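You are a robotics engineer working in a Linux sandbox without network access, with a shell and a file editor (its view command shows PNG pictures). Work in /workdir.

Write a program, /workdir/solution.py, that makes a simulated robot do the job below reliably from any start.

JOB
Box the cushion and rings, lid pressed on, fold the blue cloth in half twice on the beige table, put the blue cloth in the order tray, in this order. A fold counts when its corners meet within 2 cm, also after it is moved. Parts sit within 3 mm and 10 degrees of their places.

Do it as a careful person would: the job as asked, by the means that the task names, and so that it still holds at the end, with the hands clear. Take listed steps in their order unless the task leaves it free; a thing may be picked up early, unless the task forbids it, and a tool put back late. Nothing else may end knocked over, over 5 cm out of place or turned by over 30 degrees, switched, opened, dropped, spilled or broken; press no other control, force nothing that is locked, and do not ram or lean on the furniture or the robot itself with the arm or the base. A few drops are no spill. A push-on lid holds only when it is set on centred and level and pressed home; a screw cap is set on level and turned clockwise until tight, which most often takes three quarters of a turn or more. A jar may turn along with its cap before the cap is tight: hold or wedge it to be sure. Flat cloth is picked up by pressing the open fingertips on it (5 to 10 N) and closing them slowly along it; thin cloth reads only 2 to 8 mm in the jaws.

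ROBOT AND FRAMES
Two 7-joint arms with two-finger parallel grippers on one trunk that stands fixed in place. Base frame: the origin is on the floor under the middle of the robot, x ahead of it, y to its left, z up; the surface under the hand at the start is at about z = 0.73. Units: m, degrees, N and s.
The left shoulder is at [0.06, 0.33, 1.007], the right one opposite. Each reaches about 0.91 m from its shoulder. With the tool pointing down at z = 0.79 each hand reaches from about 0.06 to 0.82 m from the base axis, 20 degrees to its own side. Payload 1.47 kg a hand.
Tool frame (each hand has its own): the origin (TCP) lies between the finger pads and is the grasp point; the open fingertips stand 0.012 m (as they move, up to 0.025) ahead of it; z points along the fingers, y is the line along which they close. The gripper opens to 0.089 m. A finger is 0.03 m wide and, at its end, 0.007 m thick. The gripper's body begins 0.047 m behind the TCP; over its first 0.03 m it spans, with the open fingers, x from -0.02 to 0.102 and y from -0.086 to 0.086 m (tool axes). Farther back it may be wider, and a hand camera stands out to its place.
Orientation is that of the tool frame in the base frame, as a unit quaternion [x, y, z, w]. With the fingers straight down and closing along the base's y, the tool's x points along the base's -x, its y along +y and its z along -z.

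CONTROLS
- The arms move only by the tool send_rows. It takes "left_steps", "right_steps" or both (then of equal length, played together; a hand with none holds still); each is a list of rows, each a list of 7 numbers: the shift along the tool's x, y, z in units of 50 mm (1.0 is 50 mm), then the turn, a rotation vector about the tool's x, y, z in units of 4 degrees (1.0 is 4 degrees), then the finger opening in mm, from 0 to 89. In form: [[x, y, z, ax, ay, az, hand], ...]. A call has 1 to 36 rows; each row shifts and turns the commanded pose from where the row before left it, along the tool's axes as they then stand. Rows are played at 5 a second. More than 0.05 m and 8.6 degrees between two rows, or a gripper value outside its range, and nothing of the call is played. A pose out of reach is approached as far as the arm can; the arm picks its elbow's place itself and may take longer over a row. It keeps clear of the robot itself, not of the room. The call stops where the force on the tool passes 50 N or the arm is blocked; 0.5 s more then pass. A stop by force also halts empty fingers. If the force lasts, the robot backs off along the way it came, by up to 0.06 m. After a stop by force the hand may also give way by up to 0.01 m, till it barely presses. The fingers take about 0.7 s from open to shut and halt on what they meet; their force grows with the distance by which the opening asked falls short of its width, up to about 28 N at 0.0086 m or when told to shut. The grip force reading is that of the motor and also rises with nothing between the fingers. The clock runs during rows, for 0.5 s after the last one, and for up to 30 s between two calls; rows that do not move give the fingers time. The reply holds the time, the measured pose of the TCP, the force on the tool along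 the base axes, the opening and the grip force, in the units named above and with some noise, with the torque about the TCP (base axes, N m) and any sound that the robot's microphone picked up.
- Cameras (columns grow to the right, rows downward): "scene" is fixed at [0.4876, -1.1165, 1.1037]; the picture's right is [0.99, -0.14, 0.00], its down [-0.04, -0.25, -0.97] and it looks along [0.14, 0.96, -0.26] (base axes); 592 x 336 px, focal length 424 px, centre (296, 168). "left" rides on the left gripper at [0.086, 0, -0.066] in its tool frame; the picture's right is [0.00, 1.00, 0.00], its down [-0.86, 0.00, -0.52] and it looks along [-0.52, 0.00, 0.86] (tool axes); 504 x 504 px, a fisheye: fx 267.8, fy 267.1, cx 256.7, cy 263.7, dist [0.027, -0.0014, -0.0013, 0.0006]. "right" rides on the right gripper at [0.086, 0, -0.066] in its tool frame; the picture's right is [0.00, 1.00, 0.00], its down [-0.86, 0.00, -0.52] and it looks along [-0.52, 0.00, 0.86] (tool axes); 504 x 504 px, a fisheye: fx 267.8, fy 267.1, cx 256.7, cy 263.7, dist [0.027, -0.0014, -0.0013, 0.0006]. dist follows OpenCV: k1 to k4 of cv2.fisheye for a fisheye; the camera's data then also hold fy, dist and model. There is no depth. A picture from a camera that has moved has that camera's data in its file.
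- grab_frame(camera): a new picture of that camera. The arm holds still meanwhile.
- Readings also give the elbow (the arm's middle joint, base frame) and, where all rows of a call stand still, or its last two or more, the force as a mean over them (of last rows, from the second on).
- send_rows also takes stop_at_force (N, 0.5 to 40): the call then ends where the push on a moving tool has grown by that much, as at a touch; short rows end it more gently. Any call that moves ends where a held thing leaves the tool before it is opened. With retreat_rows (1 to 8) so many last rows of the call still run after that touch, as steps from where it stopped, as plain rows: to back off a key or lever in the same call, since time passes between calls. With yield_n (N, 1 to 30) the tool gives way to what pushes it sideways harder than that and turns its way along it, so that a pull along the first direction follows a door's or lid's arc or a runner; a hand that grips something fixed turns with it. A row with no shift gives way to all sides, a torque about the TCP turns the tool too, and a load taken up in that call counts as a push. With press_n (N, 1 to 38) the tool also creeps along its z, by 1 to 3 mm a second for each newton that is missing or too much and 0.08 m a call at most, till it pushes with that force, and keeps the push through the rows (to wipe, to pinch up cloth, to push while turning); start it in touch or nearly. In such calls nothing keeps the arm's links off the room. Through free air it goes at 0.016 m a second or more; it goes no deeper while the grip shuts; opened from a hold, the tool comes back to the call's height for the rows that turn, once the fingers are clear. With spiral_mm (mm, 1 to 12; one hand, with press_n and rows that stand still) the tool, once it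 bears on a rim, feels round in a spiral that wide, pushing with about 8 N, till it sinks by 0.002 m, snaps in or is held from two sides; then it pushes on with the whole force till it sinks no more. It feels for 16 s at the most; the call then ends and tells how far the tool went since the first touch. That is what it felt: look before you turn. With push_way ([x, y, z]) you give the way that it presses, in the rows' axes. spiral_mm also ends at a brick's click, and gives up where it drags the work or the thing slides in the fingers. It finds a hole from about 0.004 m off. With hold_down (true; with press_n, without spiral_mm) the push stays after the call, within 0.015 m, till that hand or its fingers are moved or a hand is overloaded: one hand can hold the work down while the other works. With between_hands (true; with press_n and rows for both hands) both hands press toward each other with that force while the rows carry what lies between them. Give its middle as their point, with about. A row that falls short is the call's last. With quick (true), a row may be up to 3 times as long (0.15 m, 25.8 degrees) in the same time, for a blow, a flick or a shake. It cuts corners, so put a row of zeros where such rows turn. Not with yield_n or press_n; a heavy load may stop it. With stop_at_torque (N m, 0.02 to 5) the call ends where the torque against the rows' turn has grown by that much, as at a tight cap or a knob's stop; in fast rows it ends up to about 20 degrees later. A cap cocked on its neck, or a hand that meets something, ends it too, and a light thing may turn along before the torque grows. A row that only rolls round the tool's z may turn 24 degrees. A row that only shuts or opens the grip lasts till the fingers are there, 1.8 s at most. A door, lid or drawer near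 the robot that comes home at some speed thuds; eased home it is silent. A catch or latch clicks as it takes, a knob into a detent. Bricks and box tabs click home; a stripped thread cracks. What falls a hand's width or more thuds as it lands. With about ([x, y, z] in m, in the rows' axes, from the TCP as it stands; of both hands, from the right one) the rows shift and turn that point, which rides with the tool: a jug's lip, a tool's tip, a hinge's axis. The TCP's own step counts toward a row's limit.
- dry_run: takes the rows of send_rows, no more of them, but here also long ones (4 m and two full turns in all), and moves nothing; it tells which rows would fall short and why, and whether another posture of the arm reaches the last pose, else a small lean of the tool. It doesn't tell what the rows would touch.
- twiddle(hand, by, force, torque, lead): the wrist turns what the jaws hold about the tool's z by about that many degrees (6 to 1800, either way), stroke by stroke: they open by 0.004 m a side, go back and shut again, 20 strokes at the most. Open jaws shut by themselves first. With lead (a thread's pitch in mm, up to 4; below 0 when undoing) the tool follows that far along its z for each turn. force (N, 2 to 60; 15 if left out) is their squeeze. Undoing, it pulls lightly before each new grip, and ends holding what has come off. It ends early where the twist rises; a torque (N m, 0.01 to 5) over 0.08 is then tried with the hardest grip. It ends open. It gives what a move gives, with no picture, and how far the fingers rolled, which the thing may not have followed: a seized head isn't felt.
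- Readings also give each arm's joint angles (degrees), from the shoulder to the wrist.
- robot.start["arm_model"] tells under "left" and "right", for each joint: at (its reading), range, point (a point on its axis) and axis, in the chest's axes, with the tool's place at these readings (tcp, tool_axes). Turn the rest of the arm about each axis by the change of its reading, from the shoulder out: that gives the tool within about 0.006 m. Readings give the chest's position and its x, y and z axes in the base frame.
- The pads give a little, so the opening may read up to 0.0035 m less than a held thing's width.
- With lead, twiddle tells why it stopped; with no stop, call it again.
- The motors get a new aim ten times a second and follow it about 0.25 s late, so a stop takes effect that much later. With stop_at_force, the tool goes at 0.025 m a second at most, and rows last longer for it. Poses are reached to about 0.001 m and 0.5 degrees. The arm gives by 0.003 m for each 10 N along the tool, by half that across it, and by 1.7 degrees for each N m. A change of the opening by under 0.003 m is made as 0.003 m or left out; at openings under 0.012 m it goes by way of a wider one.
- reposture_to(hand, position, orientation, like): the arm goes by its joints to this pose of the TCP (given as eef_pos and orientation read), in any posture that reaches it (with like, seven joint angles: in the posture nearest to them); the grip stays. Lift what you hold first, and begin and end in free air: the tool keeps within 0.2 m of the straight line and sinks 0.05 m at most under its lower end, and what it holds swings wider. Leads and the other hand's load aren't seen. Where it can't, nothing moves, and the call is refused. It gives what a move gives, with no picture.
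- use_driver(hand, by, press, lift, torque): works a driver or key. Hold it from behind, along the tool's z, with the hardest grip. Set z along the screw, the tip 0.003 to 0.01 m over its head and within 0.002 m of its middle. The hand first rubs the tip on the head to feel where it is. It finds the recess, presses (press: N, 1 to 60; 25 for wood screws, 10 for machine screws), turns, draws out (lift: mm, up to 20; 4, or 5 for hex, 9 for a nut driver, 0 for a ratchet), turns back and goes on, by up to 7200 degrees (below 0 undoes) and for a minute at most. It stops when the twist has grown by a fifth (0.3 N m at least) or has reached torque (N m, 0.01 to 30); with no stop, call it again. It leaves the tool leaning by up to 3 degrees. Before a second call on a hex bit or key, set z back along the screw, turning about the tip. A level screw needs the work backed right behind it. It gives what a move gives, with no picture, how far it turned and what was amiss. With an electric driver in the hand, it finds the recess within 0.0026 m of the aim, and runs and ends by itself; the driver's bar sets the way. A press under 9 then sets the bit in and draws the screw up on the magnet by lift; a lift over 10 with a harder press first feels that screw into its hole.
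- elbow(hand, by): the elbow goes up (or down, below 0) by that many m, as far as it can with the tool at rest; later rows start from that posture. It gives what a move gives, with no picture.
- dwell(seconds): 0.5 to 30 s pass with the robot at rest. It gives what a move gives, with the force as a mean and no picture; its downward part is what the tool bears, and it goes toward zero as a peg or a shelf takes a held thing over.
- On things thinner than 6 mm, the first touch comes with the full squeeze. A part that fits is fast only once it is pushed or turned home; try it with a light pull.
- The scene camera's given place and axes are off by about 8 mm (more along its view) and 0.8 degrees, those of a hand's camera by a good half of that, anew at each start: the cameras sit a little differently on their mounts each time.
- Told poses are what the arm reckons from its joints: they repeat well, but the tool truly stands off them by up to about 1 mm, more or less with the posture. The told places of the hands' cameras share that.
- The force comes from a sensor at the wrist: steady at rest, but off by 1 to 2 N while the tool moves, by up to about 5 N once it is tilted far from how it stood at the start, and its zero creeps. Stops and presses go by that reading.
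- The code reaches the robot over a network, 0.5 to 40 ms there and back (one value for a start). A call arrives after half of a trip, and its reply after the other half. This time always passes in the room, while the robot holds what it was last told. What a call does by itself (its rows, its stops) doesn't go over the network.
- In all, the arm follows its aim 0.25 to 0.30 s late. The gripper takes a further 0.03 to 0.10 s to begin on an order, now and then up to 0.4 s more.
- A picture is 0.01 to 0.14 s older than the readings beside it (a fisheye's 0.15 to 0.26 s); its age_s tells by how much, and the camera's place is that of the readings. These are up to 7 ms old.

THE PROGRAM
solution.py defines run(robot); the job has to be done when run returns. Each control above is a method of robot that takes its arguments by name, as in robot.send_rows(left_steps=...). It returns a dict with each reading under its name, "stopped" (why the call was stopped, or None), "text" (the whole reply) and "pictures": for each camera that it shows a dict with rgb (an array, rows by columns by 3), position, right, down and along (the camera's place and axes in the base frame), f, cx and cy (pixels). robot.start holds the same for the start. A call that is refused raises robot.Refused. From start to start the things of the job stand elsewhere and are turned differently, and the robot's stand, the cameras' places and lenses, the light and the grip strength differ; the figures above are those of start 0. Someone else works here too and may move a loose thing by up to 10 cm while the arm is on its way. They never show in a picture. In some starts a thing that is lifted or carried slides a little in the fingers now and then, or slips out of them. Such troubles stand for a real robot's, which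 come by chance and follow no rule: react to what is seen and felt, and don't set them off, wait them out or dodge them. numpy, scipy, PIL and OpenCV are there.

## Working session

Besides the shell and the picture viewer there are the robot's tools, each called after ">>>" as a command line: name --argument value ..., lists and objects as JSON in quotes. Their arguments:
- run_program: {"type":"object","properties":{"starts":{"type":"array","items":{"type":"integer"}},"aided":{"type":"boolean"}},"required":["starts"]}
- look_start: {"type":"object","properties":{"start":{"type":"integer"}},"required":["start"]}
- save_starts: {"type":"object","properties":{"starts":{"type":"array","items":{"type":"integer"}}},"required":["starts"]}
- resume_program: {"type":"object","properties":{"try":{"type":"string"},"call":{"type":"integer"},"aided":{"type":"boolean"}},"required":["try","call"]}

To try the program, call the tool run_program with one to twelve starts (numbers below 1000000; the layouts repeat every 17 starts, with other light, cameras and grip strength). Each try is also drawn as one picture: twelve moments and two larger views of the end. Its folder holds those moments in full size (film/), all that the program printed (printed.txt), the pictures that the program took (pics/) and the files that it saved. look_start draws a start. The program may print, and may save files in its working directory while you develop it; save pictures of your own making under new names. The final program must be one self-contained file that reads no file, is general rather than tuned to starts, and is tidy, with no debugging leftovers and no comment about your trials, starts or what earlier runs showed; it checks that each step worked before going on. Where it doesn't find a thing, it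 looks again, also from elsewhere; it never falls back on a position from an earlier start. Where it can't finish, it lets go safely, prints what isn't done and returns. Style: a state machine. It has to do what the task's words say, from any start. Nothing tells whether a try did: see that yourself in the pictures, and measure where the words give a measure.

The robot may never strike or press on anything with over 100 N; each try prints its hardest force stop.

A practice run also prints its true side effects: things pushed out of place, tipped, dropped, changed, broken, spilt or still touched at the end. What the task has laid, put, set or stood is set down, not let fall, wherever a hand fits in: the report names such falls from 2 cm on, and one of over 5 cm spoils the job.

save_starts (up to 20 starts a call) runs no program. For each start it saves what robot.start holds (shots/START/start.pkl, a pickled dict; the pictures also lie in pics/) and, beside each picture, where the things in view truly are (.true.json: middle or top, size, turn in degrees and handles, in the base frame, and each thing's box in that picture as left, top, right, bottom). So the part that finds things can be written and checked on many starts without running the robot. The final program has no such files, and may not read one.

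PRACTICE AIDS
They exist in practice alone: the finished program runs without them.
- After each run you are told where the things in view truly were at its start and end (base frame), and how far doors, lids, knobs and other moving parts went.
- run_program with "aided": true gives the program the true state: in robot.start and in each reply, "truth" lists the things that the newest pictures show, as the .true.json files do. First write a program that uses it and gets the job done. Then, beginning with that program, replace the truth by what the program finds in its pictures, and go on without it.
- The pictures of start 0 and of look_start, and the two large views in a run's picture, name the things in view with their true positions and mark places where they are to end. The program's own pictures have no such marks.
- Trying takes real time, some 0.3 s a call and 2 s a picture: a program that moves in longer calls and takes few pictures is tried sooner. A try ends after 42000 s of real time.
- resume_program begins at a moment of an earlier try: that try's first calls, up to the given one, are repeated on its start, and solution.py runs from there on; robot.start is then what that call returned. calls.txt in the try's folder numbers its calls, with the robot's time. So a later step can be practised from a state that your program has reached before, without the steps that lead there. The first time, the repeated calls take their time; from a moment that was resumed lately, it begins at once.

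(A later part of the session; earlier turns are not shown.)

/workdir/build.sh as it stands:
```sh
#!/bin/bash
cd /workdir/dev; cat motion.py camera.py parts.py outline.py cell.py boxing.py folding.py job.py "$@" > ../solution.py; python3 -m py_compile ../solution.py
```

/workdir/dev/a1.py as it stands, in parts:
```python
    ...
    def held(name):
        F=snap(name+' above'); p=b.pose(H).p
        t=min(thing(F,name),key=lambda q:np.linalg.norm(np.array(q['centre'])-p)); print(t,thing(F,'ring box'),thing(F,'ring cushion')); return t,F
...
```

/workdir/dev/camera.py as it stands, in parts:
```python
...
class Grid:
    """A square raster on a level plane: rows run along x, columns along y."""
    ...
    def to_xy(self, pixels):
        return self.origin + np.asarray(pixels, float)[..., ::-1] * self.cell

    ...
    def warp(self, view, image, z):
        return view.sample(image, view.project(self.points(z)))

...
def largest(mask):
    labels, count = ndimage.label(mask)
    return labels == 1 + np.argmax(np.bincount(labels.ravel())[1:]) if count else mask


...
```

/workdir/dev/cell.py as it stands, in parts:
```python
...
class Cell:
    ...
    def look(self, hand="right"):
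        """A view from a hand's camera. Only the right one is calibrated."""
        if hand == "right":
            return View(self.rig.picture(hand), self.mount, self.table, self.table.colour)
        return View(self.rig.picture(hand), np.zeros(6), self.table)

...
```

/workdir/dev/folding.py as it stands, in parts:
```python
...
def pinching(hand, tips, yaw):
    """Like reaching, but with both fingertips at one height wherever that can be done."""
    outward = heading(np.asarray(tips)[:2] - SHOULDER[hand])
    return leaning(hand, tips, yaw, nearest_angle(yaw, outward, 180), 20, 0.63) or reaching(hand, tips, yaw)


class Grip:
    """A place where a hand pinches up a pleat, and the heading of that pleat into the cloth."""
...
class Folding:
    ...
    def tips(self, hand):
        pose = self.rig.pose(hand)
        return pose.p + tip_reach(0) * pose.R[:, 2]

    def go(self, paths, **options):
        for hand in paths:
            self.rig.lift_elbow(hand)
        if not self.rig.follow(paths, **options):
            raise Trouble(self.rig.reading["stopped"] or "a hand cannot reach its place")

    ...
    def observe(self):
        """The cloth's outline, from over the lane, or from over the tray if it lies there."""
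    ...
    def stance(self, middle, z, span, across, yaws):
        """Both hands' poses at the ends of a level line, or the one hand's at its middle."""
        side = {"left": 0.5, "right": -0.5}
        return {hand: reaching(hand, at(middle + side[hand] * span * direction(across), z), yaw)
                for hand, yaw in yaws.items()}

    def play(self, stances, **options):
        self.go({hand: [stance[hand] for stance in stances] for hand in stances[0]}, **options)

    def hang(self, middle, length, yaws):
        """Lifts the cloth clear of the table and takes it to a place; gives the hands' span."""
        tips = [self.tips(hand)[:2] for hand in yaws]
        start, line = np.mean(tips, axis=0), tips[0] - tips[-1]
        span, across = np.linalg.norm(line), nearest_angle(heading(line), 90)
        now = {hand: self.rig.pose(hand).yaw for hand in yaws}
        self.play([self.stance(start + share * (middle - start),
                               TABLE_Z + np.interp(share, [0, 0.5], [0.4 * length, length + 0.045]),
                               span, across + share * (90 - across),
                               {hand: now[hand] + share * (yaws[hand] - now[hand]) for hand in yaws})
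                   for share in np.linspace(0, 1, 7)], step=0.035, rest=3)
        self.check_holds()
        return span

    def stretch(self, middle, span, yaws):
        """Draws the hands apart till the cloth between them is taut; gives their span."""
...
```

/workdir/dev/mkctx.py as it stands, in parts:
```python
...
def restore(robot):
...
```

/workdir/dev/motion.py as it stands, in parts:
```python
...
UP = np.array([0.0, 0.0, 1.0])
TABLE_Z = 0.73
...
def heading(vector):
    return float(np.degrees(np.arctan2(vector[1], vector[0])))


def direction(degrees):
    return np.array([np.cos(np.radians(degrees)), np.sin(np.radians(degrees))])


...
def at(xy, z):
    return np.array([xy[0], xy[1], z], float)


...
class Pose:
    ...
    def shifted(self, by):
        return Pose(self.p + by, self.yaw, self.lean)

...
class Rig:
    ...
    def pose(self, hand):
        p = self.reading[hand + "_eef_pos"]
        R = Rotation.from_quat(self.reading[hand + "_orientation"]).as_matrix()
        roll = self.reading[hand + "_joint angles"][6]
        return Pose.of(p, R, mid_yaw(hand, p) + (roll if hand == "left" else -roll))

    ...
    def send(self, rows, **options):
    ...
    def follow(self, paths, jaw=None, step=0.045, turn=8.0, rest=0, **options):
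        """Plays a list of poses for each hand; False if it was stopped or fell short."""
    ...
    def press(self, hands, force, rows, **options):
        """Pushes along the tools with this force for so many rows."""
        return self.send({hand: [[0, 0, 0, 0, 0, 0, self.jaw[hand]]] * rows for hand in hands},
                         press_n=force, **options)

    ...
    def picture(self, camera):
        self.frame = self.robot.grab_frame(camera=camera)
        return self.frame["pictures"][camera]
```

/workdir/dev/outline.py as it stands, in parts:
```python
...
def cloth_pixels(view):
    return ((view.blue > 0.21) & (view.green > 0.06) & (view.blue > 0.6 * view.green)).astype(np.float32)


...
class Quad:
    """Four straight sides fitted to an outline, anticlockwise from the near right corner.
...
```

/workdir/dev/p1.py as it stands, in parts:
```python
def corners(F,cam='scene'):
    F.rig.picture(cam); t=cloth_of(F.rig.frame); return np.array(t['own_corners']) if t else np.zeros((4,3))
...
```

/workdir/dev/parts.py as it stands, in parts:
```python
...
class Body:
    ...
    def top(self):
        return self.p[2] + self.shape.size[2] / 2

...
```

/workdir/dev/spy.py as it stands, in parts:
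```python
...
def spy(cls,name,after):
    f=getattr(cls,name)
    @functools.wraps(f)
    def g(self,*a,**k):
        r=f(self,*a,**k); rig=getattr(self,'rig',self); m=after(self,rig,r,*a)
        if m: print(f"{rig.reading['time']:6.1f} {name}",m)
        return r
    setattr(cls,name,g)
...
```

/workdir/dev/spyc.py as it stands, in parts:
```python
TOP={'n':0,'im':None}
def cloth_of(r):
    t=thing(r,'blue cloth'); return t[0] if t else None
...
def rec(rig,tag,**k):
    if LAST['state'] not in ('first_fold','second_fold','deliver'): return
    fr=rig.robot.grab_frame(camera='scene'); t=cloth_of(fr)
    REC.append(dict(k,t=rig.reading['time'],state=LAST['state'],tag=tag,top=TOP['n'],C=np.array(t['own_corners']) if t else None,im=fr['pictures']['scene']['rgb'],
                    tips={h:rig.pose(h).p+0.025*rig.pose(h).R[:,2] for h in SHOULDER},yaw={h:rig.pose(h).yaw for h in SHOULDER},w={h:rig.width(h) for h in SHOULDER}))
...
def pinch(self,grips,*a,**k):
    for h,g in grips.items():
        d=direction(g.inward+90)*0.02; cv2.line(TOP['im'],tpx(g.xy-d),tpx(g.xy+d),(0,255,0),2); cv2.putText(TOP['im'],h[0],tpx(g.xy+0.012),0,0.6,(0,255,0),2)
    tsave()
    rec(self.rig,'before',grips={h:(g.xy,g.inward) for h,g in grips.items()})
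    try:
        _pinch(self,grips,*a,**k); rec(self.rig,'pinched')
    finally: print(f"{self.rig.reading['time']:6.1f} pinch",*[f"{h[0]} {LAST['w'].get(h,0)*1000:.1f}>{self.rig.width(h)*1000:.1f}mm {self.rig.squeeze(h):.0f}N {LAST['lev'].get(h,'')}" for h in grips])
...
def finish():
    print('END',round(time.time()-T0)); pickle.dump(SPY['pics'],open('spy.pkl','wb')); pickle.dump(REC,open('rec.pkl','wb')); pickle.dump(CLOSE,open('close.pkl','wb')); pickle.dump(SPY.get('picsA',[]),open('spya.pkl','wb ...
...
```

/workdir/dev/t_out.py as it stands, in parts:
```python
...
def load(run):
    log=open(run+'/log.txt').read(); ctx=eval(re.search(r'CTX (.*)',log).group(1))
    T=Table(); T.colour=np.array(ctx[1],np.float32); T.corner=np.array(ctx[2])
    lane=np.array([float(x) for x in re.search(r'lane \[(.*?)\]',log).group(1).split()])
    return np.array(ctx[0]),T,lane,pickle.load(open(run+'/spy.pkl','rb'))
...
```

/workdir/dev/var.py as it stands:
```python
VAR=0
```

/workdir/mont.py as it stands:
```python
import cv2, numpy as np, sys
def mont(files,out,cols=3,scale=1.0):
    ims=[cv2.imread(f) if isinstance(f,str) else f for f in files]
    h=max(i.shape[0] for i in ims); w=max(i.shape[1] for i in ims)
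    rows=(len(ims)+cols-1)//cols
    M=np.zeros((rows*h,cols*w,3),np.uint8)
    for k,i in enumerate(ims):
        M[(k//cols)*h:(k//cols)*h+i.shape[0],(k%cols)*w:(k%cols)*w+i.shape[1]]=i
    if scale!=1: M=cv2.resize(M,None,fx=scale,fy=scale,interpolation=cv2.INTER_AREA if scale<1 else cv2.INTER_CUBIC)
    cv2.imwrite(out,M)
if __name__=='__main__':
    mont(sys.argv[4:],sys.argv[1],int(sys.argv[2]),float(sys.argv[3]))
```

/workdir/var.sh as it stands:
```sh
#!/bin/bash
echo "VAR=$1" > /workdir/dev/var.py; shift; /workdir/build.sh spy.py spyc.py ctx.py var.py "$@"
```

View /workdir/v/a.png

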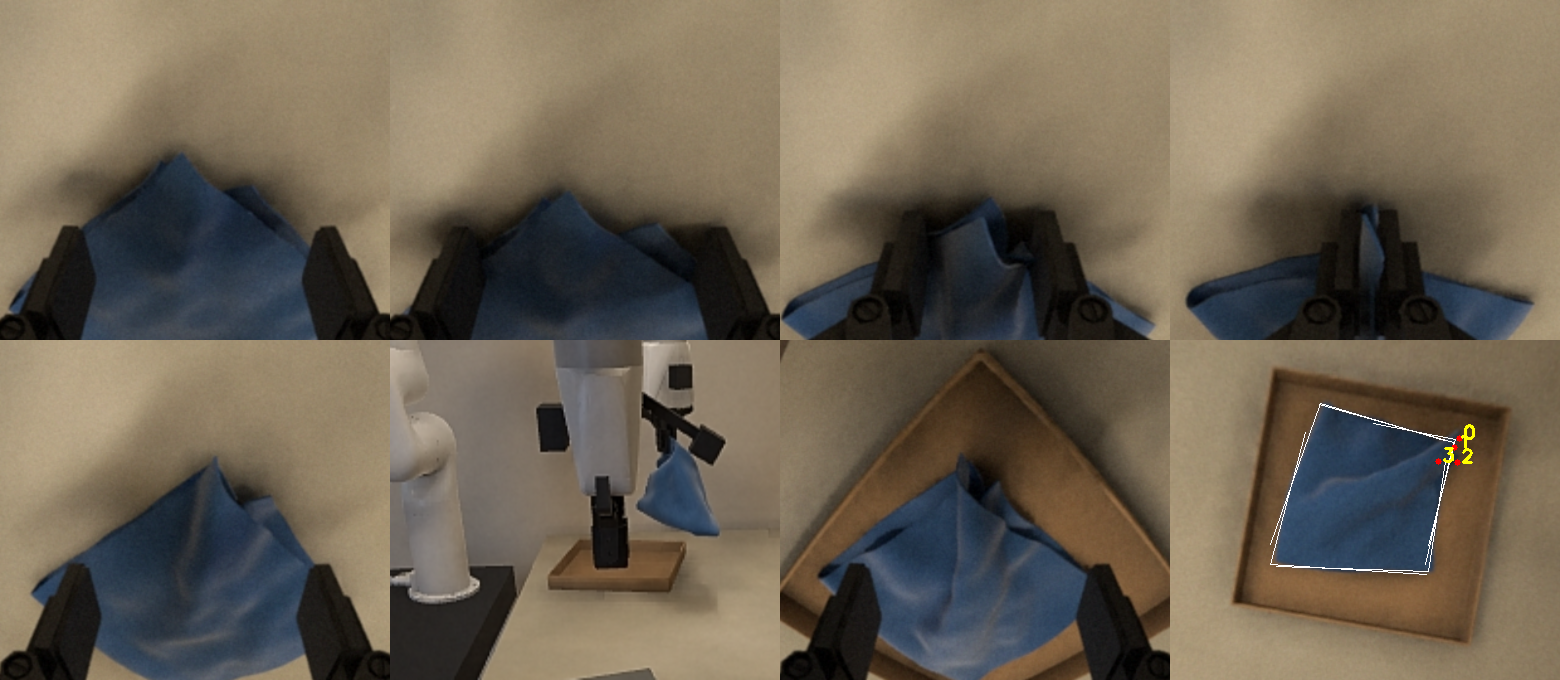

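```bash
cd /workdir; rm -f v/a.png; python3 - <<'EOF'
import pickle,cv2,numpy as np
from mont import mont
P=[p for p in pickle.load(open('runs/040_start3/spy.pkl','rb')) if p[1]=='left']
def z(im,box):
    a=im[box[0]:box[1],box[2]:box[3],::-1].astype(np.float32); a=cv2.GaussianBlur(a,(0,0),0.7); a=np.clip(a*2.2,0,255).astype(np.uint8); return cv2.resize(a,None,fx=3.6,fy=3.6,interpolation=cv2.INTER_CUBIC)
mont([z(P[i][2]['rgb'],b) for i,b in ((2,(260,420,175,335)),(4,(205,365,175,335)),(5,(205,365,175,335)))],'v/a.png',3,1)
EOF
```

```text
(no output)
```

View /workdir/v/a.png

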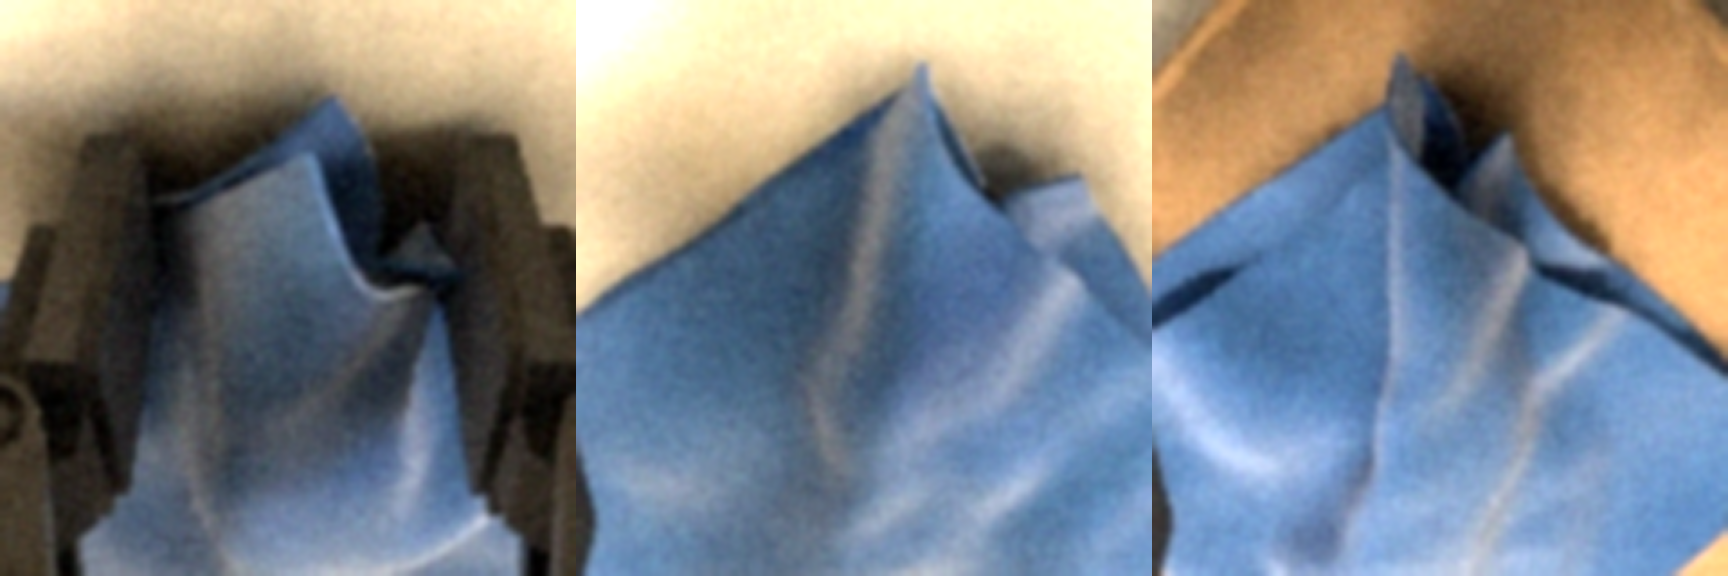

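```bash
cd /workdir && cat dev/parts.py | sed -n 1,290p; grep -n "def calibrate" -A22 dev/boxing.py
```

```text
# --------------------------------------------------------------------------
# The rigid things: their shapes, and fitting their edges in pictures
# --------------------------------------------------------------------------

POCKET_PITCH = 0.0263


def rectangle(length, width, z, x=0.0):
    return np.array([[x + s * length / 2, t * width / 2, z] for s, t in ((1, 1), (-1, 1), (-1, -1), (1, -1))])


def block_corners(size, bevel):
    """The corners of a block with bevelled edges."""
    return np.concatenate([rectangle(size[0] - 2 * a, size[1] - 2 * b, side * (size[2] / 2 - c))
                           for a, b, c in bevel * (1 - np.eye(3)) for side in (-1, 1)])


def ring_corners(size):
    angles = np.radians(np.arange(0, 360, 15))
    return np.array([[np.cos(a), side, np.sin(a)] for a in angles for side in (-1, 1)]) * size / 2


def teal_tone(view):
    red, green, blue = np.moveaxis(view.colour, 2, 0)
    return green - red - np.maximum(0, blue - 1.25 * green)


def copper_tone(view):
    red, green, blue = np.moveaxis(view.colour, 2, 0)
    return red - green - 0.6 * np.maximum(0, green - blue)


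def bright_tone(view):
    return 0.3 * view.colour.mean(2)


class Shape:
    """A kind of thing. Its tone is higher on the inner side of each of its edges.

    The edges are those of its silhouette (from corners), or fixed loops that
    run anticlockwise round the higher tone.
    """

    def __init__(self, name, size, tone, corners=None, loops=None):
        self.name, self.size, self.tone = name, np.array(size), tone
        self.corners, self.loops = corners, loops


BOX = Shape("box", (0.090, 0.044, 0.016), teal_tone, block_corners((0.090, 0.044, 0.016), 0.001))
LID = Shape("lid", (0.090, 0.044, 0.031), teal_tone, block_corners((0.090, 0.044, 0.031), 0.001))
RING = Shape("ring", (0.022, 0.008, 0.022), copper_tone, ring_corners(np.array((0.022, 0.008, 0.022))))
CUSHION = Shape("cushion", (0.083, 0.037, 0.024), bright_tone, loops=[
    rectangle(0.083, 0.037, 0.012),
    *(rectangle(0.023, 0.009, 0.012, k * POCKET_PITCH)[::-1] for k in (-1, 0, 1))])


class Body:
    """A thing at a pose: x runs along its length and z up."""

    def __init__(self, shape, p, R, support=0.0):
        self.shape, self.p, self.R, self.support = shape, np.array(p, float), R, support

    @property
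    def yaw(self):
        return heading(self.R[:, 0])

    @property
    def tilt(self):
        return float(np.degrees(np.arccos(np.clip(self.R[2, 2], -1, 1))))

    @property
    def top(self):
        return self.p[2] + self.shape.size[2] / 2

    def place(self, points):
        return self.p + np.asarray(points) @ self.R.T

    def moved(self, by):
        """This body after a shift and a turn, both in its own axes."""
        return Body(self.shape, self.place(by[:3]), self.R @ rotation(by[3:6]))


class Edges:
    """Points on a body's edges, and where a view shows these edges to be."""

    def __init__(self, view, body, reach):
        self.view, self.z = view, body.p[2]
        shape = body.shape
        pixel = np.linalg.norm(view.p - body.p) / view.focal[0]
        loops = shape.loops or [shape.corners[cv2.convexHull(
            np.float32(1000 * flatten(view.p, body.place(shape.corners), self.z)), returnPoints=False)[:, 0]]]
        points, normals = [], []
        for loop in loops:
            flat = flatten(view.p, body.place(loop), self.z)
            for a, b, side in zip(loop, np.roll(loop, -1, 0), np.roll(flat, -1, 0) - flat):
                count = int(np.linalg.norm(side) / (4 * pixel) + 0.6)
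                points += [a + (b - a) * (k + 0.5) / count for k in range(count)]
                normals += [unit([side[1], -side[0]])] * count
        self.points, self.normals = np.array(points).reshape(-1, 3), np.array(normals).reshape(-1, 2)
        self.pixel = pixel
        self.search(body, reach)

    def search(self, body, reach):
        """Finds the steepest fall of the tone across each edge point, within reach of it."""
        view, stride = self.view, self.pixel / 2
        offsets = np.arange(-int(reach / stride) - 4, int(reach / stride) + 5) * stride
        start = flatten(view.p, body.place(self.points), self.z)
        tone, profile = body.shape.tone(view), 0
        for aside in (-1.3, 0, 1.3):
            flat = (start + aside * self.pixel * self.normals[:, ::-1] * [1, -1])[:, None] \
                + offsets[:, None] * self.normals[:, None]
            profile += view.sample(tone, view.project(np.dstack([flat, np.full(flat.shape[:2], self.z)]))) / 3
        fall = -ndimage.gaussian_filter1d(profile, 2.0, axis=1, order=1, mode="nearest")
        best = 1 + np.argmax((fall * np.exp(-0.5 * (offsets / reach) ** 2))[:, 1:-1], axis=1)
        before, peak, after = (fall[np.arange(len(best)), best + k] for k in (-1, 0, 1))
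        finer = np.clip(0.5 * (after - before) / np.maximum(2 * peak - before - after, 1e-9), -1, 1)
        self.seen = start + (offsets[best] + finer * stride)[:, None] * self.normals
        self.rays = np.column_stack([self.seen - view.p[:2], np.full(len(start), self.z - view.p[2])]) @ view.R
        self.weight = np.clip((peak - 0.002) / 0.008, 0, 1)

    def misfit(self, body):
        """How far the body's edge points lie off the edges seen, in pixels."""
        eye = self.view.p
        seen = flatten(eye, eye + self.rays @ self.view.R.T, self.z)
        return ((flatten(eye, body.place(self.points), self.z) - seen) * self.normals).sum(1) / self.pixel

    def costs(self, body, soft):
        misfit = self.misfit(body)
        return self.weight * np.sign(misfit) * soft * np.sqrt(np.log1p((misfit / soft) ** 2))


def spread(x, y, z, roll, pitch, yaw):
    """How far a pose may be off, from mm and degrees."""
    return np.array([x / 1000, y / 1000, z / 1000, *np.radians([roll, pitch, yaw])])


def fit(guess, views, doubt, reaches=(0.006, 0.004, 0.0025, 0.0015, 0.001)):
    """The pose near the guess at which the body's edges meet those in the views.

    Its support is the share of its edge points that found a clear edge there.
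    """
    change = np.zeros(6)
    for reach in reaches:
        edges = [Edges(view, guess.moved(change * doubt), reach) for view in views]

        def costs(trial):
            body = guess.moved(trial * doubt)
            return np.concatenate([trial] + [e.costs(body, max(0.7, reach / e.pixel / 3)) for e in edges])

        change = least_squares(costs, change, max_nfev=8).x
    body = guess.moved(change * doubt)
    body.support = min(np.mean((np.abs(e.misfit(body)) < 1.3) & (e.weight > 0.25)) for e in edges)
    return body


def calibrate(body, views):
    """The camera's mounting error, from views of one level body; None if they disagree."""
    body_doubt, mount_doubt = spread(20, 20, 0.2, 0.2, 0.2, 10), spread(4, 4, 4, 0.5, 0.5, 0.5)
    alone = [fit(body, [view], spread(6, 6, 4, 1, 1, 3), (0.009, 0.006, 0.004, 0.002, 0.001)) for view in views]
    edges = [Edges(view, found, 0.001) for view, found in zip(views, alone)]

    def costs(trial, soft):
        for view in views:
            view.remount(trial[6:] * mount_doubt)
        return np.concatenate([trial] + [e.costs(body.moved(trial[:6] * body_doubt), soft) for e in edges])

    change = np.zeros(12)
    for soft in (10.0, 1.0):
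        change = least_squares(costs, change, args=(soft,)).x
    agree = np.median(np.abs(costs(change, 1.0))) < 0.8 and min(found.support for found in alone) > 0.6
    return change[6:] * mount_doubt if agree else None


# --------------------------------------------------------------------------
# Spotting the things in a picture
# --------------------------------------------------------------------------

def long_side(points):
    """The middle, length, width and heading of the least rectangle round some points."""
    corners = cv2.boxPoints(cv2.minAreaRect(np.float32(1000 * points))) / 1000.0
    short, long = sorted((corners[1] - corners[0], corners[2] - corners[1]), key=np.linalg.norm)
    return corners.mean(0), np.linalg.norm(long), np.linalg.norm(short), heading(long)


def spot_teal(view, grid):
    """The open box and the lid, which is told by the pale writing on it."""
    z = TABLE_Z + 0.025
    green, blue = grid.warp(view, view.green, z), grid.warp(view, view.blue, z)
    mask = ndimage.binary_opening((green > 0.17) & (blue < 0.6 * green), iterations=3)
    found = []
    for blob in blobs(ndimage.binary_fill_holes(mask)):
        if not 0.0018 < blob.sum() * grid.cell ** 2 < 0.012 or np.median(green[blob]) < 0.22:
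            continue
        core = green[ndimage.binary_erosion(blob, iterations=int(0.011 / grid.cell))]
        if core.size == 0:
            continue
        shape = LID if np.percentile(core, 3) < 0.65 * np.median(core) else BOX
        middle, _, _, yaw = long_side(grid.to_xy(np.argwhere(blob)[:, ::-1]))
        found.append(Body(shape, at(middle, TABLE_Z + 0.005 + shape.size[2] / 2), turn_z(yaw)))
    return found


def spot_cushion(view, grid):
    """The place that looks most like three dark pockets in a cream face."""
    z = TABLE_Z + 0.028
    level = cv2.GaussianBlur(grid.warp(view, view.level, z), (0, 0), 0.0017 / grid.cell)
    tint = cv2.GaussianBlur(grid.warp(view, np.abs(view.green), z), (0, 0), 0.0017 / grid.cell)
    face = np.where((tint < 0.1) & (level > -0.9), level, np.float32(-9))
    face[~ndimage.binary_erosion(on_table(view, grid, z) & grid.shown(view, z), iterations=2)] = -9
    margin = int(0.012 / grid.cell)
    face[:margin] = face[-margin:] = face[:, :margin] = face[:, -margin:] = -9
    best = (0.2, None)
    for yaw in range(0, 180, 6):
        def shifted(image, along, across):
            by = (along * direction(yaw) + across * direction(yaw + 90)) / grid.cell
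            return np.roll(image, -np.round(by).astype(int), (0, 1))

        contrast = np.minimum(shifted(face, 0, 0.011), shifted(face, 0, -0.011)) - level
        pockets = np.array([shifted(contrast, k * POCKET_PITCH + d, 0) for k in (-1, 0, 1) for d in (-0.006, 0.006)])
        beyond = np.minimum(shifted(contrast, -0.054, 0), shifted(contrast, 0.054, 0))
        score = 0.6 * pockets.min(0) + 0.4 * pockets.mean(0) - np.maximum(beyond, 0)
        if score.max() > best[0]:
            best = (score.max(), Body(CUSHION, at(grid.to_xy(np.unravel_index(score.argmax(), score.shape)[::-1]),
                                                  z - 0.012), turn_z(yaw), score.max()))
    return [best[1]] if best[1] else []


def spot_rings(view, grid):
    """Small patches of a redder hue than wood has, the clearest first."""
    z = TABLE_Z + 0.016
    copper = np.minimum(-view.green, 0.6 * view.blue - view.green) * (view.level > -2.0)
    copper = grid.warp(view, copper, z)
    near, far = (cv2.GaussianBlur(copper, (0, 0), width / grid.cell) for width in (0.003, 0.015))
    peak = (near - np.maximum(far, 0)) * on_table(view, grid, z)
    found = []
    for row, column in np.argwhere((peak > 0.09) & (peak == ndimage.maximum_filter(peak, int(0.034 / grid.cell)))):
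        middle = grid.to_xy((column, row))
        points = grid.to_xy(np.argwhere(copper > 0.5 * near[row, column])[:, ::-1])
        for _ in range(3):
            inside = points[np.linalg.norm(points - middle, axis=1) < 0.017]
            middle = inside.mean(0) if len(inside) else middle
        if len(inside) * grid.cell ** 2 > 0.00005:
            yaw = heading(np.linalg.svd(inside - middle, full_matrices=False)[2][0])
            found.append(Body(RING, at(middle, z), turn_z(yaw), peak[row, column]))
    return sorted(found, key=lambda ring: -ring.support)


SPOTTERS = {BOX: spot_teal, LID: spot_teal, CUSHION: spot_cushion, RING: spot_rings}


def spot(shape, view, grid):
    return [body for body in SPOTTERS[shape](view, grid) if body.shape is shape]


class Patch:
    """A rectangle on the table: the footprint of the board, the tray or a part."""

    def __init__(self, middle, length, width, yaw):
        self.middle, self.half, self.yaw = np.asarray(middle)[:2], np.array([length, width]) / 2, yaw
        self.axes = turn_z(yaw)[:2, :2]
        self.corners = self.middle + rectangle(length, width, 0)[:, :2] @ self.axes.T

    def distance(self, xy):
        """How far points lie outside it; below zero inside."""
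        beyond = np.abs((np.asarray(xy)[..., :2] - self.middle) @ self.axes) - self.half
        return np.linalg.norm(np.maximum(beyond, 0), axis=-1) + np.minimum(beyond.max(-1), 0)


def patch_of(grid, mask, sizes):
    """The rectangle round the mask's largest blob, if its sides are within these sizes."""
    blob = largest(ndimage.binary_opening(mask, iterations=int(0.006 / grid.cell)))
    if not blob.any():
        return None
    middle, length, width, yaw = long_side(grid.to_xy(np.argwhere(blob)[:, ::-1]))
    return Patch(middle, length, width, yaw) if sizes[0] < width and length < sizes[1] else None


def spot_board(view, grid):
    z = TABLE_Z + 0.009
    level, green, blue = (grid.warp(view, image, z) for image in (view.level, view.green, view.blue))
    grey = (blue - 0.1 * level > 0.085) & (blue > 0.02) & (blue < 0.22) & (np.abs(green) < 0.13) & (level < -0.25)
    return patch_of(grid, grey & on_table(view, grid, z), (0.17, 0.28))


def spot_tray(view, grid):
    z = TABLE_Z + 0.024
    green, blue = grid.warp(view, view.green, z), grid.warp(view, view.blue, z)
    return patch_of(grid, (green + blue < -0.2) & on_table(view, grid, z), (0.21, 0.27))
384:    def calibrate(self):
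385-        poses = [Pose(at(self.box.p[:2] + back * direction(yaw), TABLE_Z + z), yaw)
386-                 for yaw, back, z in ((180, 0.02, 0.09), (100, 0.08, 0.10), (180, 0.06, 0.25), (260, 0.08, 0.10))]
387-        mount = calibrate(self.box, [self.cell.look_from(pose) for pose in poses])
388-        if mount is None:
389-            raise Trouble("the views of the box disagree")
390-        self.cell.mount, self.calibrated = mount, True
391-        return "cushion"
392-
393-    def put_cushion(self):
394-        self.has_cushion = False
395-        self.insert(self.pick(*self.locate(CUSHION)))
396-        self.has_cushion = True
397-        self.find_box(self.cell.look_from(self.above(self.box)))
398-        if self.box.tilt > 5 or abs(self.box.p[2] - TABLE_Z - BOX.size[2] / 2) > 0.003:
399-            self.known[CUSHION] = [Body(CUSHION, self.box.p, self.box.R)]
400-            self.box = Body(BOX, at(self.box.p, TABLE_Z + BOX.size[2] / 2), turn_z(self.box.yaw))
401-            raise Trouble("the cushion is not seated")
402-        return "ring"
403-
404-    def put_ring(self):
405-        if not self.empty_pockets(self.find_box(self.cell.look_from(self.above(self.box)))):
406-            return "lid"
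```

```bash
cd /workdir && cat > dev/t_pin.py <<'EOF'
import sys,glob,pickle,numpy as np
rows=[]
for r in sorted(glob.glob(f'runs/{sys.argv[1]}*/rec.pkl')):
    R=pickle.load(open(r,'rb')); st='S' if 'STROKE True' in open(r[:-7]+'log.txt').read() else '-'
    for i,e in enumerate(R):
        if e['tag']=='before' and e['state']=='first_fold' and i+4<len(R) and R[i+1]['tag']=='pinched':
            C=e['C']; o=np.argsort(C[:,1]); pairs=[tuple(sorted(p,key=lambda i:C[i,0])) for p in (o[:2],o[2:])]
            fin=next(x for x in R[i:] if x['tag']=='let_go')
            for (a,b),h in zip(pairs,('right','left')):
                g=e['grips'][h][0]; P=R[i+1]; n=np.linalg.norm
                off=n(C[b,:2]-g)-n(C[a,:2]-g); t=P['tips'][h]; da,db=n(P['C'][a]-t),n(P['C'][b]-t)
                f=(fin['C'][b]-fin['C'][a])*1000
                print(r.split('/')[1][9:].rjust(2),st,h[0],f"z {1000*(C[a,2]-.73):3.0f} {1000*(C[b,2]-.73):3.0f} len {1000*n(C[a]-C[b]):.0f} off {off*1000:4.0f} w {P['w'][h]*1000:4.1f} pinched {1000*(db-da):4.0f} sum {1000*(da+db):.0f} final {f[0]:4.0f} {f[1]:3.0f} {f[2]:3.0f} | {1000*(db-da-off):4.0f} {f[0]-1000*(db-da):4.0f}")
EOF
python3 dev/t_pin.py '03[389]'
```

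```text
 3 - r z   4   5 len 307 off    9 w  2.4 pinched   18 sum 268 final   19 -10   2 |    8    1
 3 - l z  11   5 len 306 off   13 w  3.5 pinched   21 sum 247 final   20  -5   3 |    8   -1
 3 - r z   4   5 len 307 off   -6 w  3.5 pinched   -1 sum 259 final    2  -3   6 |    5    3
 3 - l z  11   5 len 306 off   -3 w  2.7 pinched    1 sum 255 final    4  -3   8 |    5    3
 0 - r z   1   4 len 307 off  -13 w  2.3 pinched   -8 sum 266 final  -15   7   5 |    5   -7
 0 - l z   6  12 len 301 off  -11 w  2.3 pinched   -5 sum 253 final   -1  -8  15 |    5    4
 1 S r z   1   1 len 309 off  -16 w  7.9 pinched  -11 sum 275 final   -2   5   2 |    5    9
 1 S l z   1   1 len 302 off   -9 w  3.1 pinched    4 sum 260 final   11   5   0 |   13    7
 1 S r z   1   5 len 304 off  -11 w  9.6 pinched   -6 sum 270 final  -13 -20   1 |    5   -7
 1 S l z   1   8 len 308 off  -11 w  2.4 pinched    6 sum 270 final    8 -23   6 |   17    2
10 S r z   8   1 len 293 off  -37 w  2.3 pinched  -34 sum 255 final  -17  21   0 |    3   17
10 S l z   7   3 len 303 off  -10 w  9.9 pinched  -13 sum 268 final  -11  -3   1 |   -3    2
11 S r z   2   3 len 291 off  -15 w  2.3 pinched  -10 sum 273 final  -13   9   0 |    5   -3
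11 S l z   5   8 len 301 off  -25 w  9.9 pinched  -32 sum 270 final  -40   5  10 |   -7   -8
12 S r z  10   2 len 302 off  -10 w  2.8 pinched   -4 sum 258 final   -4  -5   2 |    6   -0
12 S l z  22   2 len 301 off   -0 w  2.8 pinched    4 sum 253 final    2  -6   6 |    4   -2
14 - r z   1   3 len 298 off  -15 w  3.2 pinched  -18 sum 257 final  -16   1  -9 |   -3    2
14 - l z   1  13 len 304 off  -34 w  2.4 pinched  -41 sum 261 final   14   0  13 |   -7   55
15 - r z   8   2 len 306 off  -26 w  4.0 pinched  -29 sum 260 final  -22  -7   1 |   -3    7
15 - l z  17   1 len 308 off   -4 w  9.9 pinched   -0 sum 268 final   -8   3   4 |    4   -8
15 - r z  10  12 len 305 off  -21 w  2.9 pinched  -27 sum 258 final  -15   8  12 |   -7   12
15 - l z  17   6 len 295 off    1 w  9.9 pinched    2 sum 257 final  -10   5  14 |    1  -12
16 S r z   4   1 len 298 off  -28 w  3.2 pinched  -31 sum 255 final  -28   2   2 |   -3    3
16 S l z   4   2 len 308 off   -6 w 10.4 pinched   -5 sum 280 final   -5  -5   1 |    1    0
 4 - r z   3   1 len 306 off  -30 w  9.9 pinched  -32 sum 271 final  -39   2  -3 |   -2   -7
 4 - l z   1   6 len 307 off  -16 w  2.3 pinched  -23 sum 259 final  -27   0   0 |   -7   -4
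 7 S r z  11   7 len 307 off  -20 w  2.6 pinched  -26 sum 260 final  -24  -4   5 |   -6    2
 7 S l z   1   4 len 306 off   -6 w  9.9 pinched   -6 sum 275 final    3  -4   0 |   -0    9
 9 - r z  13   9 len 302 off  -28 w  3.2 pinched  -31 sum 255 final  -27   8   6 |   -3    4
 9 - l z   1   8 len 293 off  -10 w  2.6 pinched  -18 sum 257 final  -22   5  -1 |   -8   -4
```

```bash
cd /workdir
cat > dev/q2.py <<'EOF'
SH=[]
def truth(F):
    fr=F.rig.robot.grab_frame(camera='scene'); TOP['scene']=fr['pictures']['scene']['rgb']; return np.array(cloth_of(fr)['own_corners'])
def scene(F): truth(F); SH.append(cv2.resize(TOP['scene'][70:200,150:300,::-1],(390,340)))
def cam(F): SH.append(cv2.resize(SPY['pics'][-1][2]['rgb'][110:420,80:435,::-1],(390,340)))
def sheet():
    while len(SH)%4: SH.append(SH[0]*0)
    cv2.imwrite('sheet.png',np.vstack([np.hstack(SH[i:i+4]) for i in range(0,len(SH),4)]))
mm=lambda v:(np.asarray(v)*1000).round().astype(int).tolist()
def sight(F,hand,near,outward):
    view,grid=F.cell.look(hand),Grid(near,0.07,0.0005)
    mask=largest(ndimage.binary_opening(grid.warp(view,cloth_pixels(view),TABLE_Z+0.002)>0.5,iterations=2))
    points=grid.to_xy(np.argwhere(mask)[:,::-1]); reach=points@outward
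    return points[reach>reach.max()-0.001].mean(0)
SIDE={'left':1,'right':-1}
def zfold(F,q,heights):
    rig=F.rig; fw=heading(q.middles[1]-q.middles[3]); c={'right':q.corners[1],'left':q.corners[2]}
    grip=lambda h:Grip(c[h]-0.032*direction(fw)-0.022*direction(fw+90*SIDE[h]),fw-90*SIDE[h])
    F.go({h:[pinching(h,at(grip(h).xy,TABLE_Z+0.08),180+fw+90*SIDE[h]),pinching(h,at(grip(h).xy,TABLE_Z+0.03),180+fw+90*SIDE[h])] for h in c},jaw=40,rest=2)
    c={h:sight(F,h,c[h],direction(fw+45*SIDE[h])) for h in c}; cam(F)
    C=truth(F); top={h:np.argmin(np.linalg.norm(C[:,:2]-c[h],axis=1)) for h in c}; print('sighted',{h:mm(at(c[h],TABLE_Z)-C[top[h]]) for h in c})
    F.wrist_yaw=lambda h,g,t:180+fw+90*SIDE[h]
    F.pinch({h:grip(h) for h in c},{h:0 for h in c},40)
    yaws={h:180+90*SIDE[h] for h in c}; xh=F.lane+(0.19,0); L=0.253; X=direction(0)
    span=F.hang(xh+0.09*X,L,yaws); span=F.stretch(xh+0.09*X,span,yaws); scene(F)
    st=lambda x,z:F.stance(xh+x*X,TABLE_Z+z,span,90,yaws)
    slope=lambda z:0.02-(L-0.025-z)/0.85
    F.play([st(0.09,L+0.015),st(0.02,L-0.025)],step=0.028)
    for h0 in heights:
        xr=slope(h0); arc=[st(xr+a*(h0+0.05),b*h0+(1-b)*0.016) for a,b in ((0.22,1),(0.52,0.8),(0.85,0.3),(1,0))]
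        F.play([st(xr,h0)],step=0.028,rest=1); C=truth(F); low={h:[i for i in np.argsort(-SIDE[h]*C[:,1]) if C[i,2]<0.76][0] for h in c}
        if len(SH)<3: scene(F)
        x0=[C[low[h],0] for h in c]
        F.play(arc,step=0.02,rest=2); C=truth(F)
        d={h:sight(F,h,F.tips(h)[:2]+(0.05,0.02*SIDE[h]),direction(45*SIDE[h])) for h in c}; cam(F)
        print('h0',h0,'slid',mm(np.array([C[low[h],0] for h in c])-x0),*[f"{h[0]} true {mm(C[low[h],:2]-F.tips(h)[:2]-(0.052,0.022*SIDE[h]))} seen {mm(d[h]-F.tips(h)[:2]-(0.052,0.022*SIDE[h]))} tab {mm(C[top[h]]-F.tips(h))}" for h in c])
        if h0!=heights[-1]: F.play(arc[::-1]+[st(xr,h0),st(slope(0.13),0.13)],step=0.035)
    scene(F)
    e={h:d[h]-F.tips(h)[:2]-(0.052,0.022*SIDE[h]) for h in c}; ey=np.mean([e[h][1] for h in c])
    rig.follow({h:[rig.pose(h).shifted((0,ey,0)),rig.pose(h).shifted((0,ey,-0.02))] for h in c},step=0.01,stop_at_force=4)
    rig.press(c,6,3); C=truth(F); print('down',{h:mm(C[low[h],:2]-F.tips(h)[:2]-(0.052,0.022*SIDE[h])) for h in c})
    jaws=[0,13,20,27,34,40,44]
    rig.send({h:[[0,np.sign(rig.pose(h).R[0,1])*(b-a)/100,0,0,0,0,b] for a,b in zip(jaws,jaws[1:])] for h in c},press_n=6); F.held.clear()
    C=truth(F); print('stroked',{h:mm(C[low[h]]-C[top[h]]) for h in c})
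    rig.follow({h:[rig.pose(h).shifted(0.04*UP)] for h in c},step=0.015,rest=3)
    C=truth(F); print('free',{h:mm(C[low[h]]-C[top[h]]) for h in c})
    for h in c: rig.picture(h); cam(F)
    F.outline=F.observe(); SH.append(cv2.resize(TOP['im'][70:410,60:450],(390,340)))
def run(robot):
    job=restore(robot); F=job.folding
    try:
        F.outline=F.observe(); zfold(F,Quad(F.outline),(0.07,0.10,0.085,0.0851))
    except Trouble as e: print('TROUBLE',e)
    finally: sheet(); finish()
EOF
./var.sh 0 q2.py
```

```text
(no output)
```

>>> resume_program --try "029_start3" --call 190 --aided true

```text
start 3: the program ran to its end; ended at 343 s after 19 calls; force stops 0; side effects: care cloth is still touched; picture: runs/041_start3/film.png
truly, at the start (base frame, m): ring box middle [0.292, -0.216, 0.747], turned 126.0 degrees; ring cushion middle [0.439, -0.122, 0.751], turned -162.0 degrees; copper ring middle [0.392, -0.191, 0.75], turned 118.0 degrees; copper ring middle [0.266, -0.353, 0.741], turned -18.0 degrees; copper ring middle [0.324, -0.357, 0.741], turned 132.0 degrees; ring box lid middle [0.292, -0.05, 0.754], turned -125.0 degrees; blue cloth middle [0.431, 0.129, 0.746], its own corners [[0.494, 0.043, 0.731], [0.43, 0.132, 0.731], [0.338, 0.237, 0.731], [0.498, 0.132, 0.731]], 28% lying open; beige table top [0.596, 0.152, 0.73], turned 90.0 degrees; order tray top [0.382, 0.446, 0.734], turned -100.0 degrees; grey work board middle [0.377, -0.156, 0.737], turned -75.0 degrees
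truly, at the end (base frame, m): ring box middle [0.619, -0.266, 0.738], turned 180.0 degrees; ring box lid middle [0.619, -0.266, 0.762], turned 180.0 degrees; blue cloth middle [0.463, 0.142, 0.743], its own corners [[0.568, 0.051, 0.767], [0.572, 0.215, 0.751], [0.338, 0.304, 0.741], [0.345, 0.004, 0.735]], 61% lying open; beige table top [0.596, 0.152, 0.73], turned 90.0 degrees; order tray top [0.382, 0.446, 0.734], turned -100.0 degrees; grey work board middle [0.377, -0.156, 0.737], turned -75.0 degrees; order tray middle [0.382, 0.446, 0.744], turned -100.0 degrees; black work board middle [0.636, -0.143, 0.516], turned -90.0 degrees
```

```bash
cd /workdir && grep -v CTX runs/041*/log.txt | cut -c1-220; cp runs/041*/sheet.png v/a.png
```

```text
lane [0.33  0.131] tray [0.381 0.445] [0.116 0.115] 80.0
 315.4 elbow left [-0.1449, 0.394, 1.213] -> [-0.1401, 0.326, 1.2278] tcp [0.28 0.4  1.  ]
 317.2 observe top1 cover 1.05 true [307 305 306 304] diag [435 430] quad [297 304 313 309] flaw 7
sighted {'right': [-1, 5, -5], 'left': [-5, -5, -5]}
 322.3 elbow right [0.188, -0.1369, 1.194] -> [0.211, -0.1699, 1.2068] tcp [0.55 0.01 0.79]
 340.5 shut w 0.0027 F 24.8
 341.8 pinch r 2.7>2.7mm 25N  -0.6/0.3 -0.5/0.2 l 2.4>2.4mm 24N  +0.3/-0.1 +0.4/-0.1
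 343.1 send {'left hand out of reach, approached as far as the arm can': 'row 4 (row 4: the arm would meet the other arm; short by 0.023 m and 0.0 degrees)', 'right hand out of reach, approached as far as the arm can': '
TROUBLE stopped in row 4 (left hand): the arm was blocked (arm near the other arm); the commanded pose is now the measured one
END 92
```

View /workdir/v/a.png

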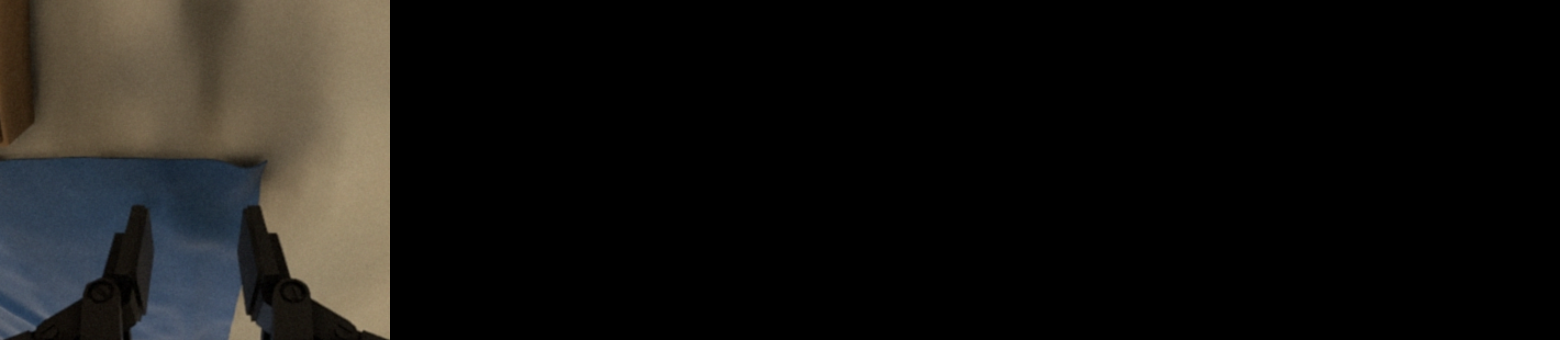

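```bash
cd /workdir && sed -i 's/tips = \[self.tips(hand)\[:2\] for hand in yaws\]/tips = [self.tips(hand)[:2] for hand in sorted(yaws)]/' dev/folding.py && ./var.sh 0 q2.py
```

```text
(no output)
```

>>> resume_program --try "029_start3" --call 190 --aided true

```text
start 3: the program ran to its end; ended at 387 s after 64 calls; force stops 0; side effects: none; picture: runs/042_start3/film.png
truly, at the start (base frame, m): ring box middle [0.292, -0.216, 0.747], turned 126.0 degrees; ring cushion middle [0.439, -0.122, 0.751], turned -162.0 degrees; copper ring middle [0.392, -0.191, 0.75], turned 118.0 degrees; copper ring middle [0.266, -0.353, 0.741], turned -18.0 degrees; copper ring middle [0.324, -0.357, 0.741], turned 132.0 degrees; ring box lid middle [0.292, -0.05, 0.754], turned -125.0 degrees; blue cloth middle [0.431, 0.129, 0.746], its own corners [[0.494, 0.043, 0.731], [0.43, 0.132, 0.731], [0.338, 0.237, 0.731], [0.498, 0.132, 0.731]], 28% lying open; beige table top [0.596, 0.152, 0.73], turned 90.0 degrees; order tray top [0.382, 0.446, 0.734], turned -100.0 degrees; grey work board middle [0.377, -0.156, 0.737], turned -75.0 degrees
truly, at the end (base frame, m): ring box middle [0.619, -0.266, 0.738], turned 180.0 degrees; ring box lid middle [0.619, -0.266, 0.762], turned 180.0 degrees; blue cloth middle [0.494, 0.134, 0.734], its own corners [[0.56, -0.016, 0.733], [0.487, 0.284, 0.734], [0.569, 0.297, 0.731], [0.599, -0.002, 0.731]], 53% lying open; beige table top [0.596, 0.152, 0.73], turned 90.0 degrees; order tray top [0.382, 0.446, 0.734], turned -100.0 degrees; order tray middle [0.382, 0.446, 0.744], turned -100.0 degrees; grey work board middle [0.377, -0.156, 0.737], turned -75.0 degrees
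```

```bash
cd /workdir && grep -vE "CTX|elbow" runs/042*/log.txt | cut -c1-220; cp runs/042*/sheet.png v/a.png
```

```text
lane [0.33  0.131] tray [0.381 0.445] [0.116 0.115] 80.0
 317.2 observe top1 cover 1.04 true [307 305 306 304] diag [435 430] quad [297 304 313 308] flaw 8
sighted {'right': [0, 4, -5], 'left': [-5, -4, -5]}
 341.6 shut w 0.0027 F 20.7
 343.0 pinch r 4.1>2.7mm 21N  -0.6/0.1 -0.1/0.2 l 4.9>2.4mm 25N  +0.2/-0.4 +0.1/-0.4
 347.9 stretch 0.253 -> 0.258
h0 0.07 slid [0, 0] r true [63, 4] seen [61, 6] tab [12, -28, -2] l true [53, 5] seen [43, 2] tab [-7, 18, -13]
h0 0.1 slid [1, 0] r true [-2, 3] seen [-3, 5] tab [12, -28, -2] l true [-13, 5] seen [-17, 3] tab [-13, 19, -13]
h0 0.085 slid [0, 0] r true [30, 3] seen [29, 6] tab [12, -29, -1] l true [20, 4] seen [12, 2] tab [-13, 18, -13]
h0 0.0851 slid [0, 0] r true [31, 3] seen [29, 5] tab [13, -28, -1] l true [19, 5] seen [11, 2] tab [-12, 18, -13]
down {'right': [30, 14], 'left': [9, 10]}
stroked {'right': [37, 15, -3], 'left': [82, 14, -1]}
free {'right': [39, 14, -2], 'left': [82, 13, -3]}
 387.2 observe top2 cover 0.59 true [ 41 309  83 301] diag [313 307] quad [176 304 159 324] flaw 7
END 272
```

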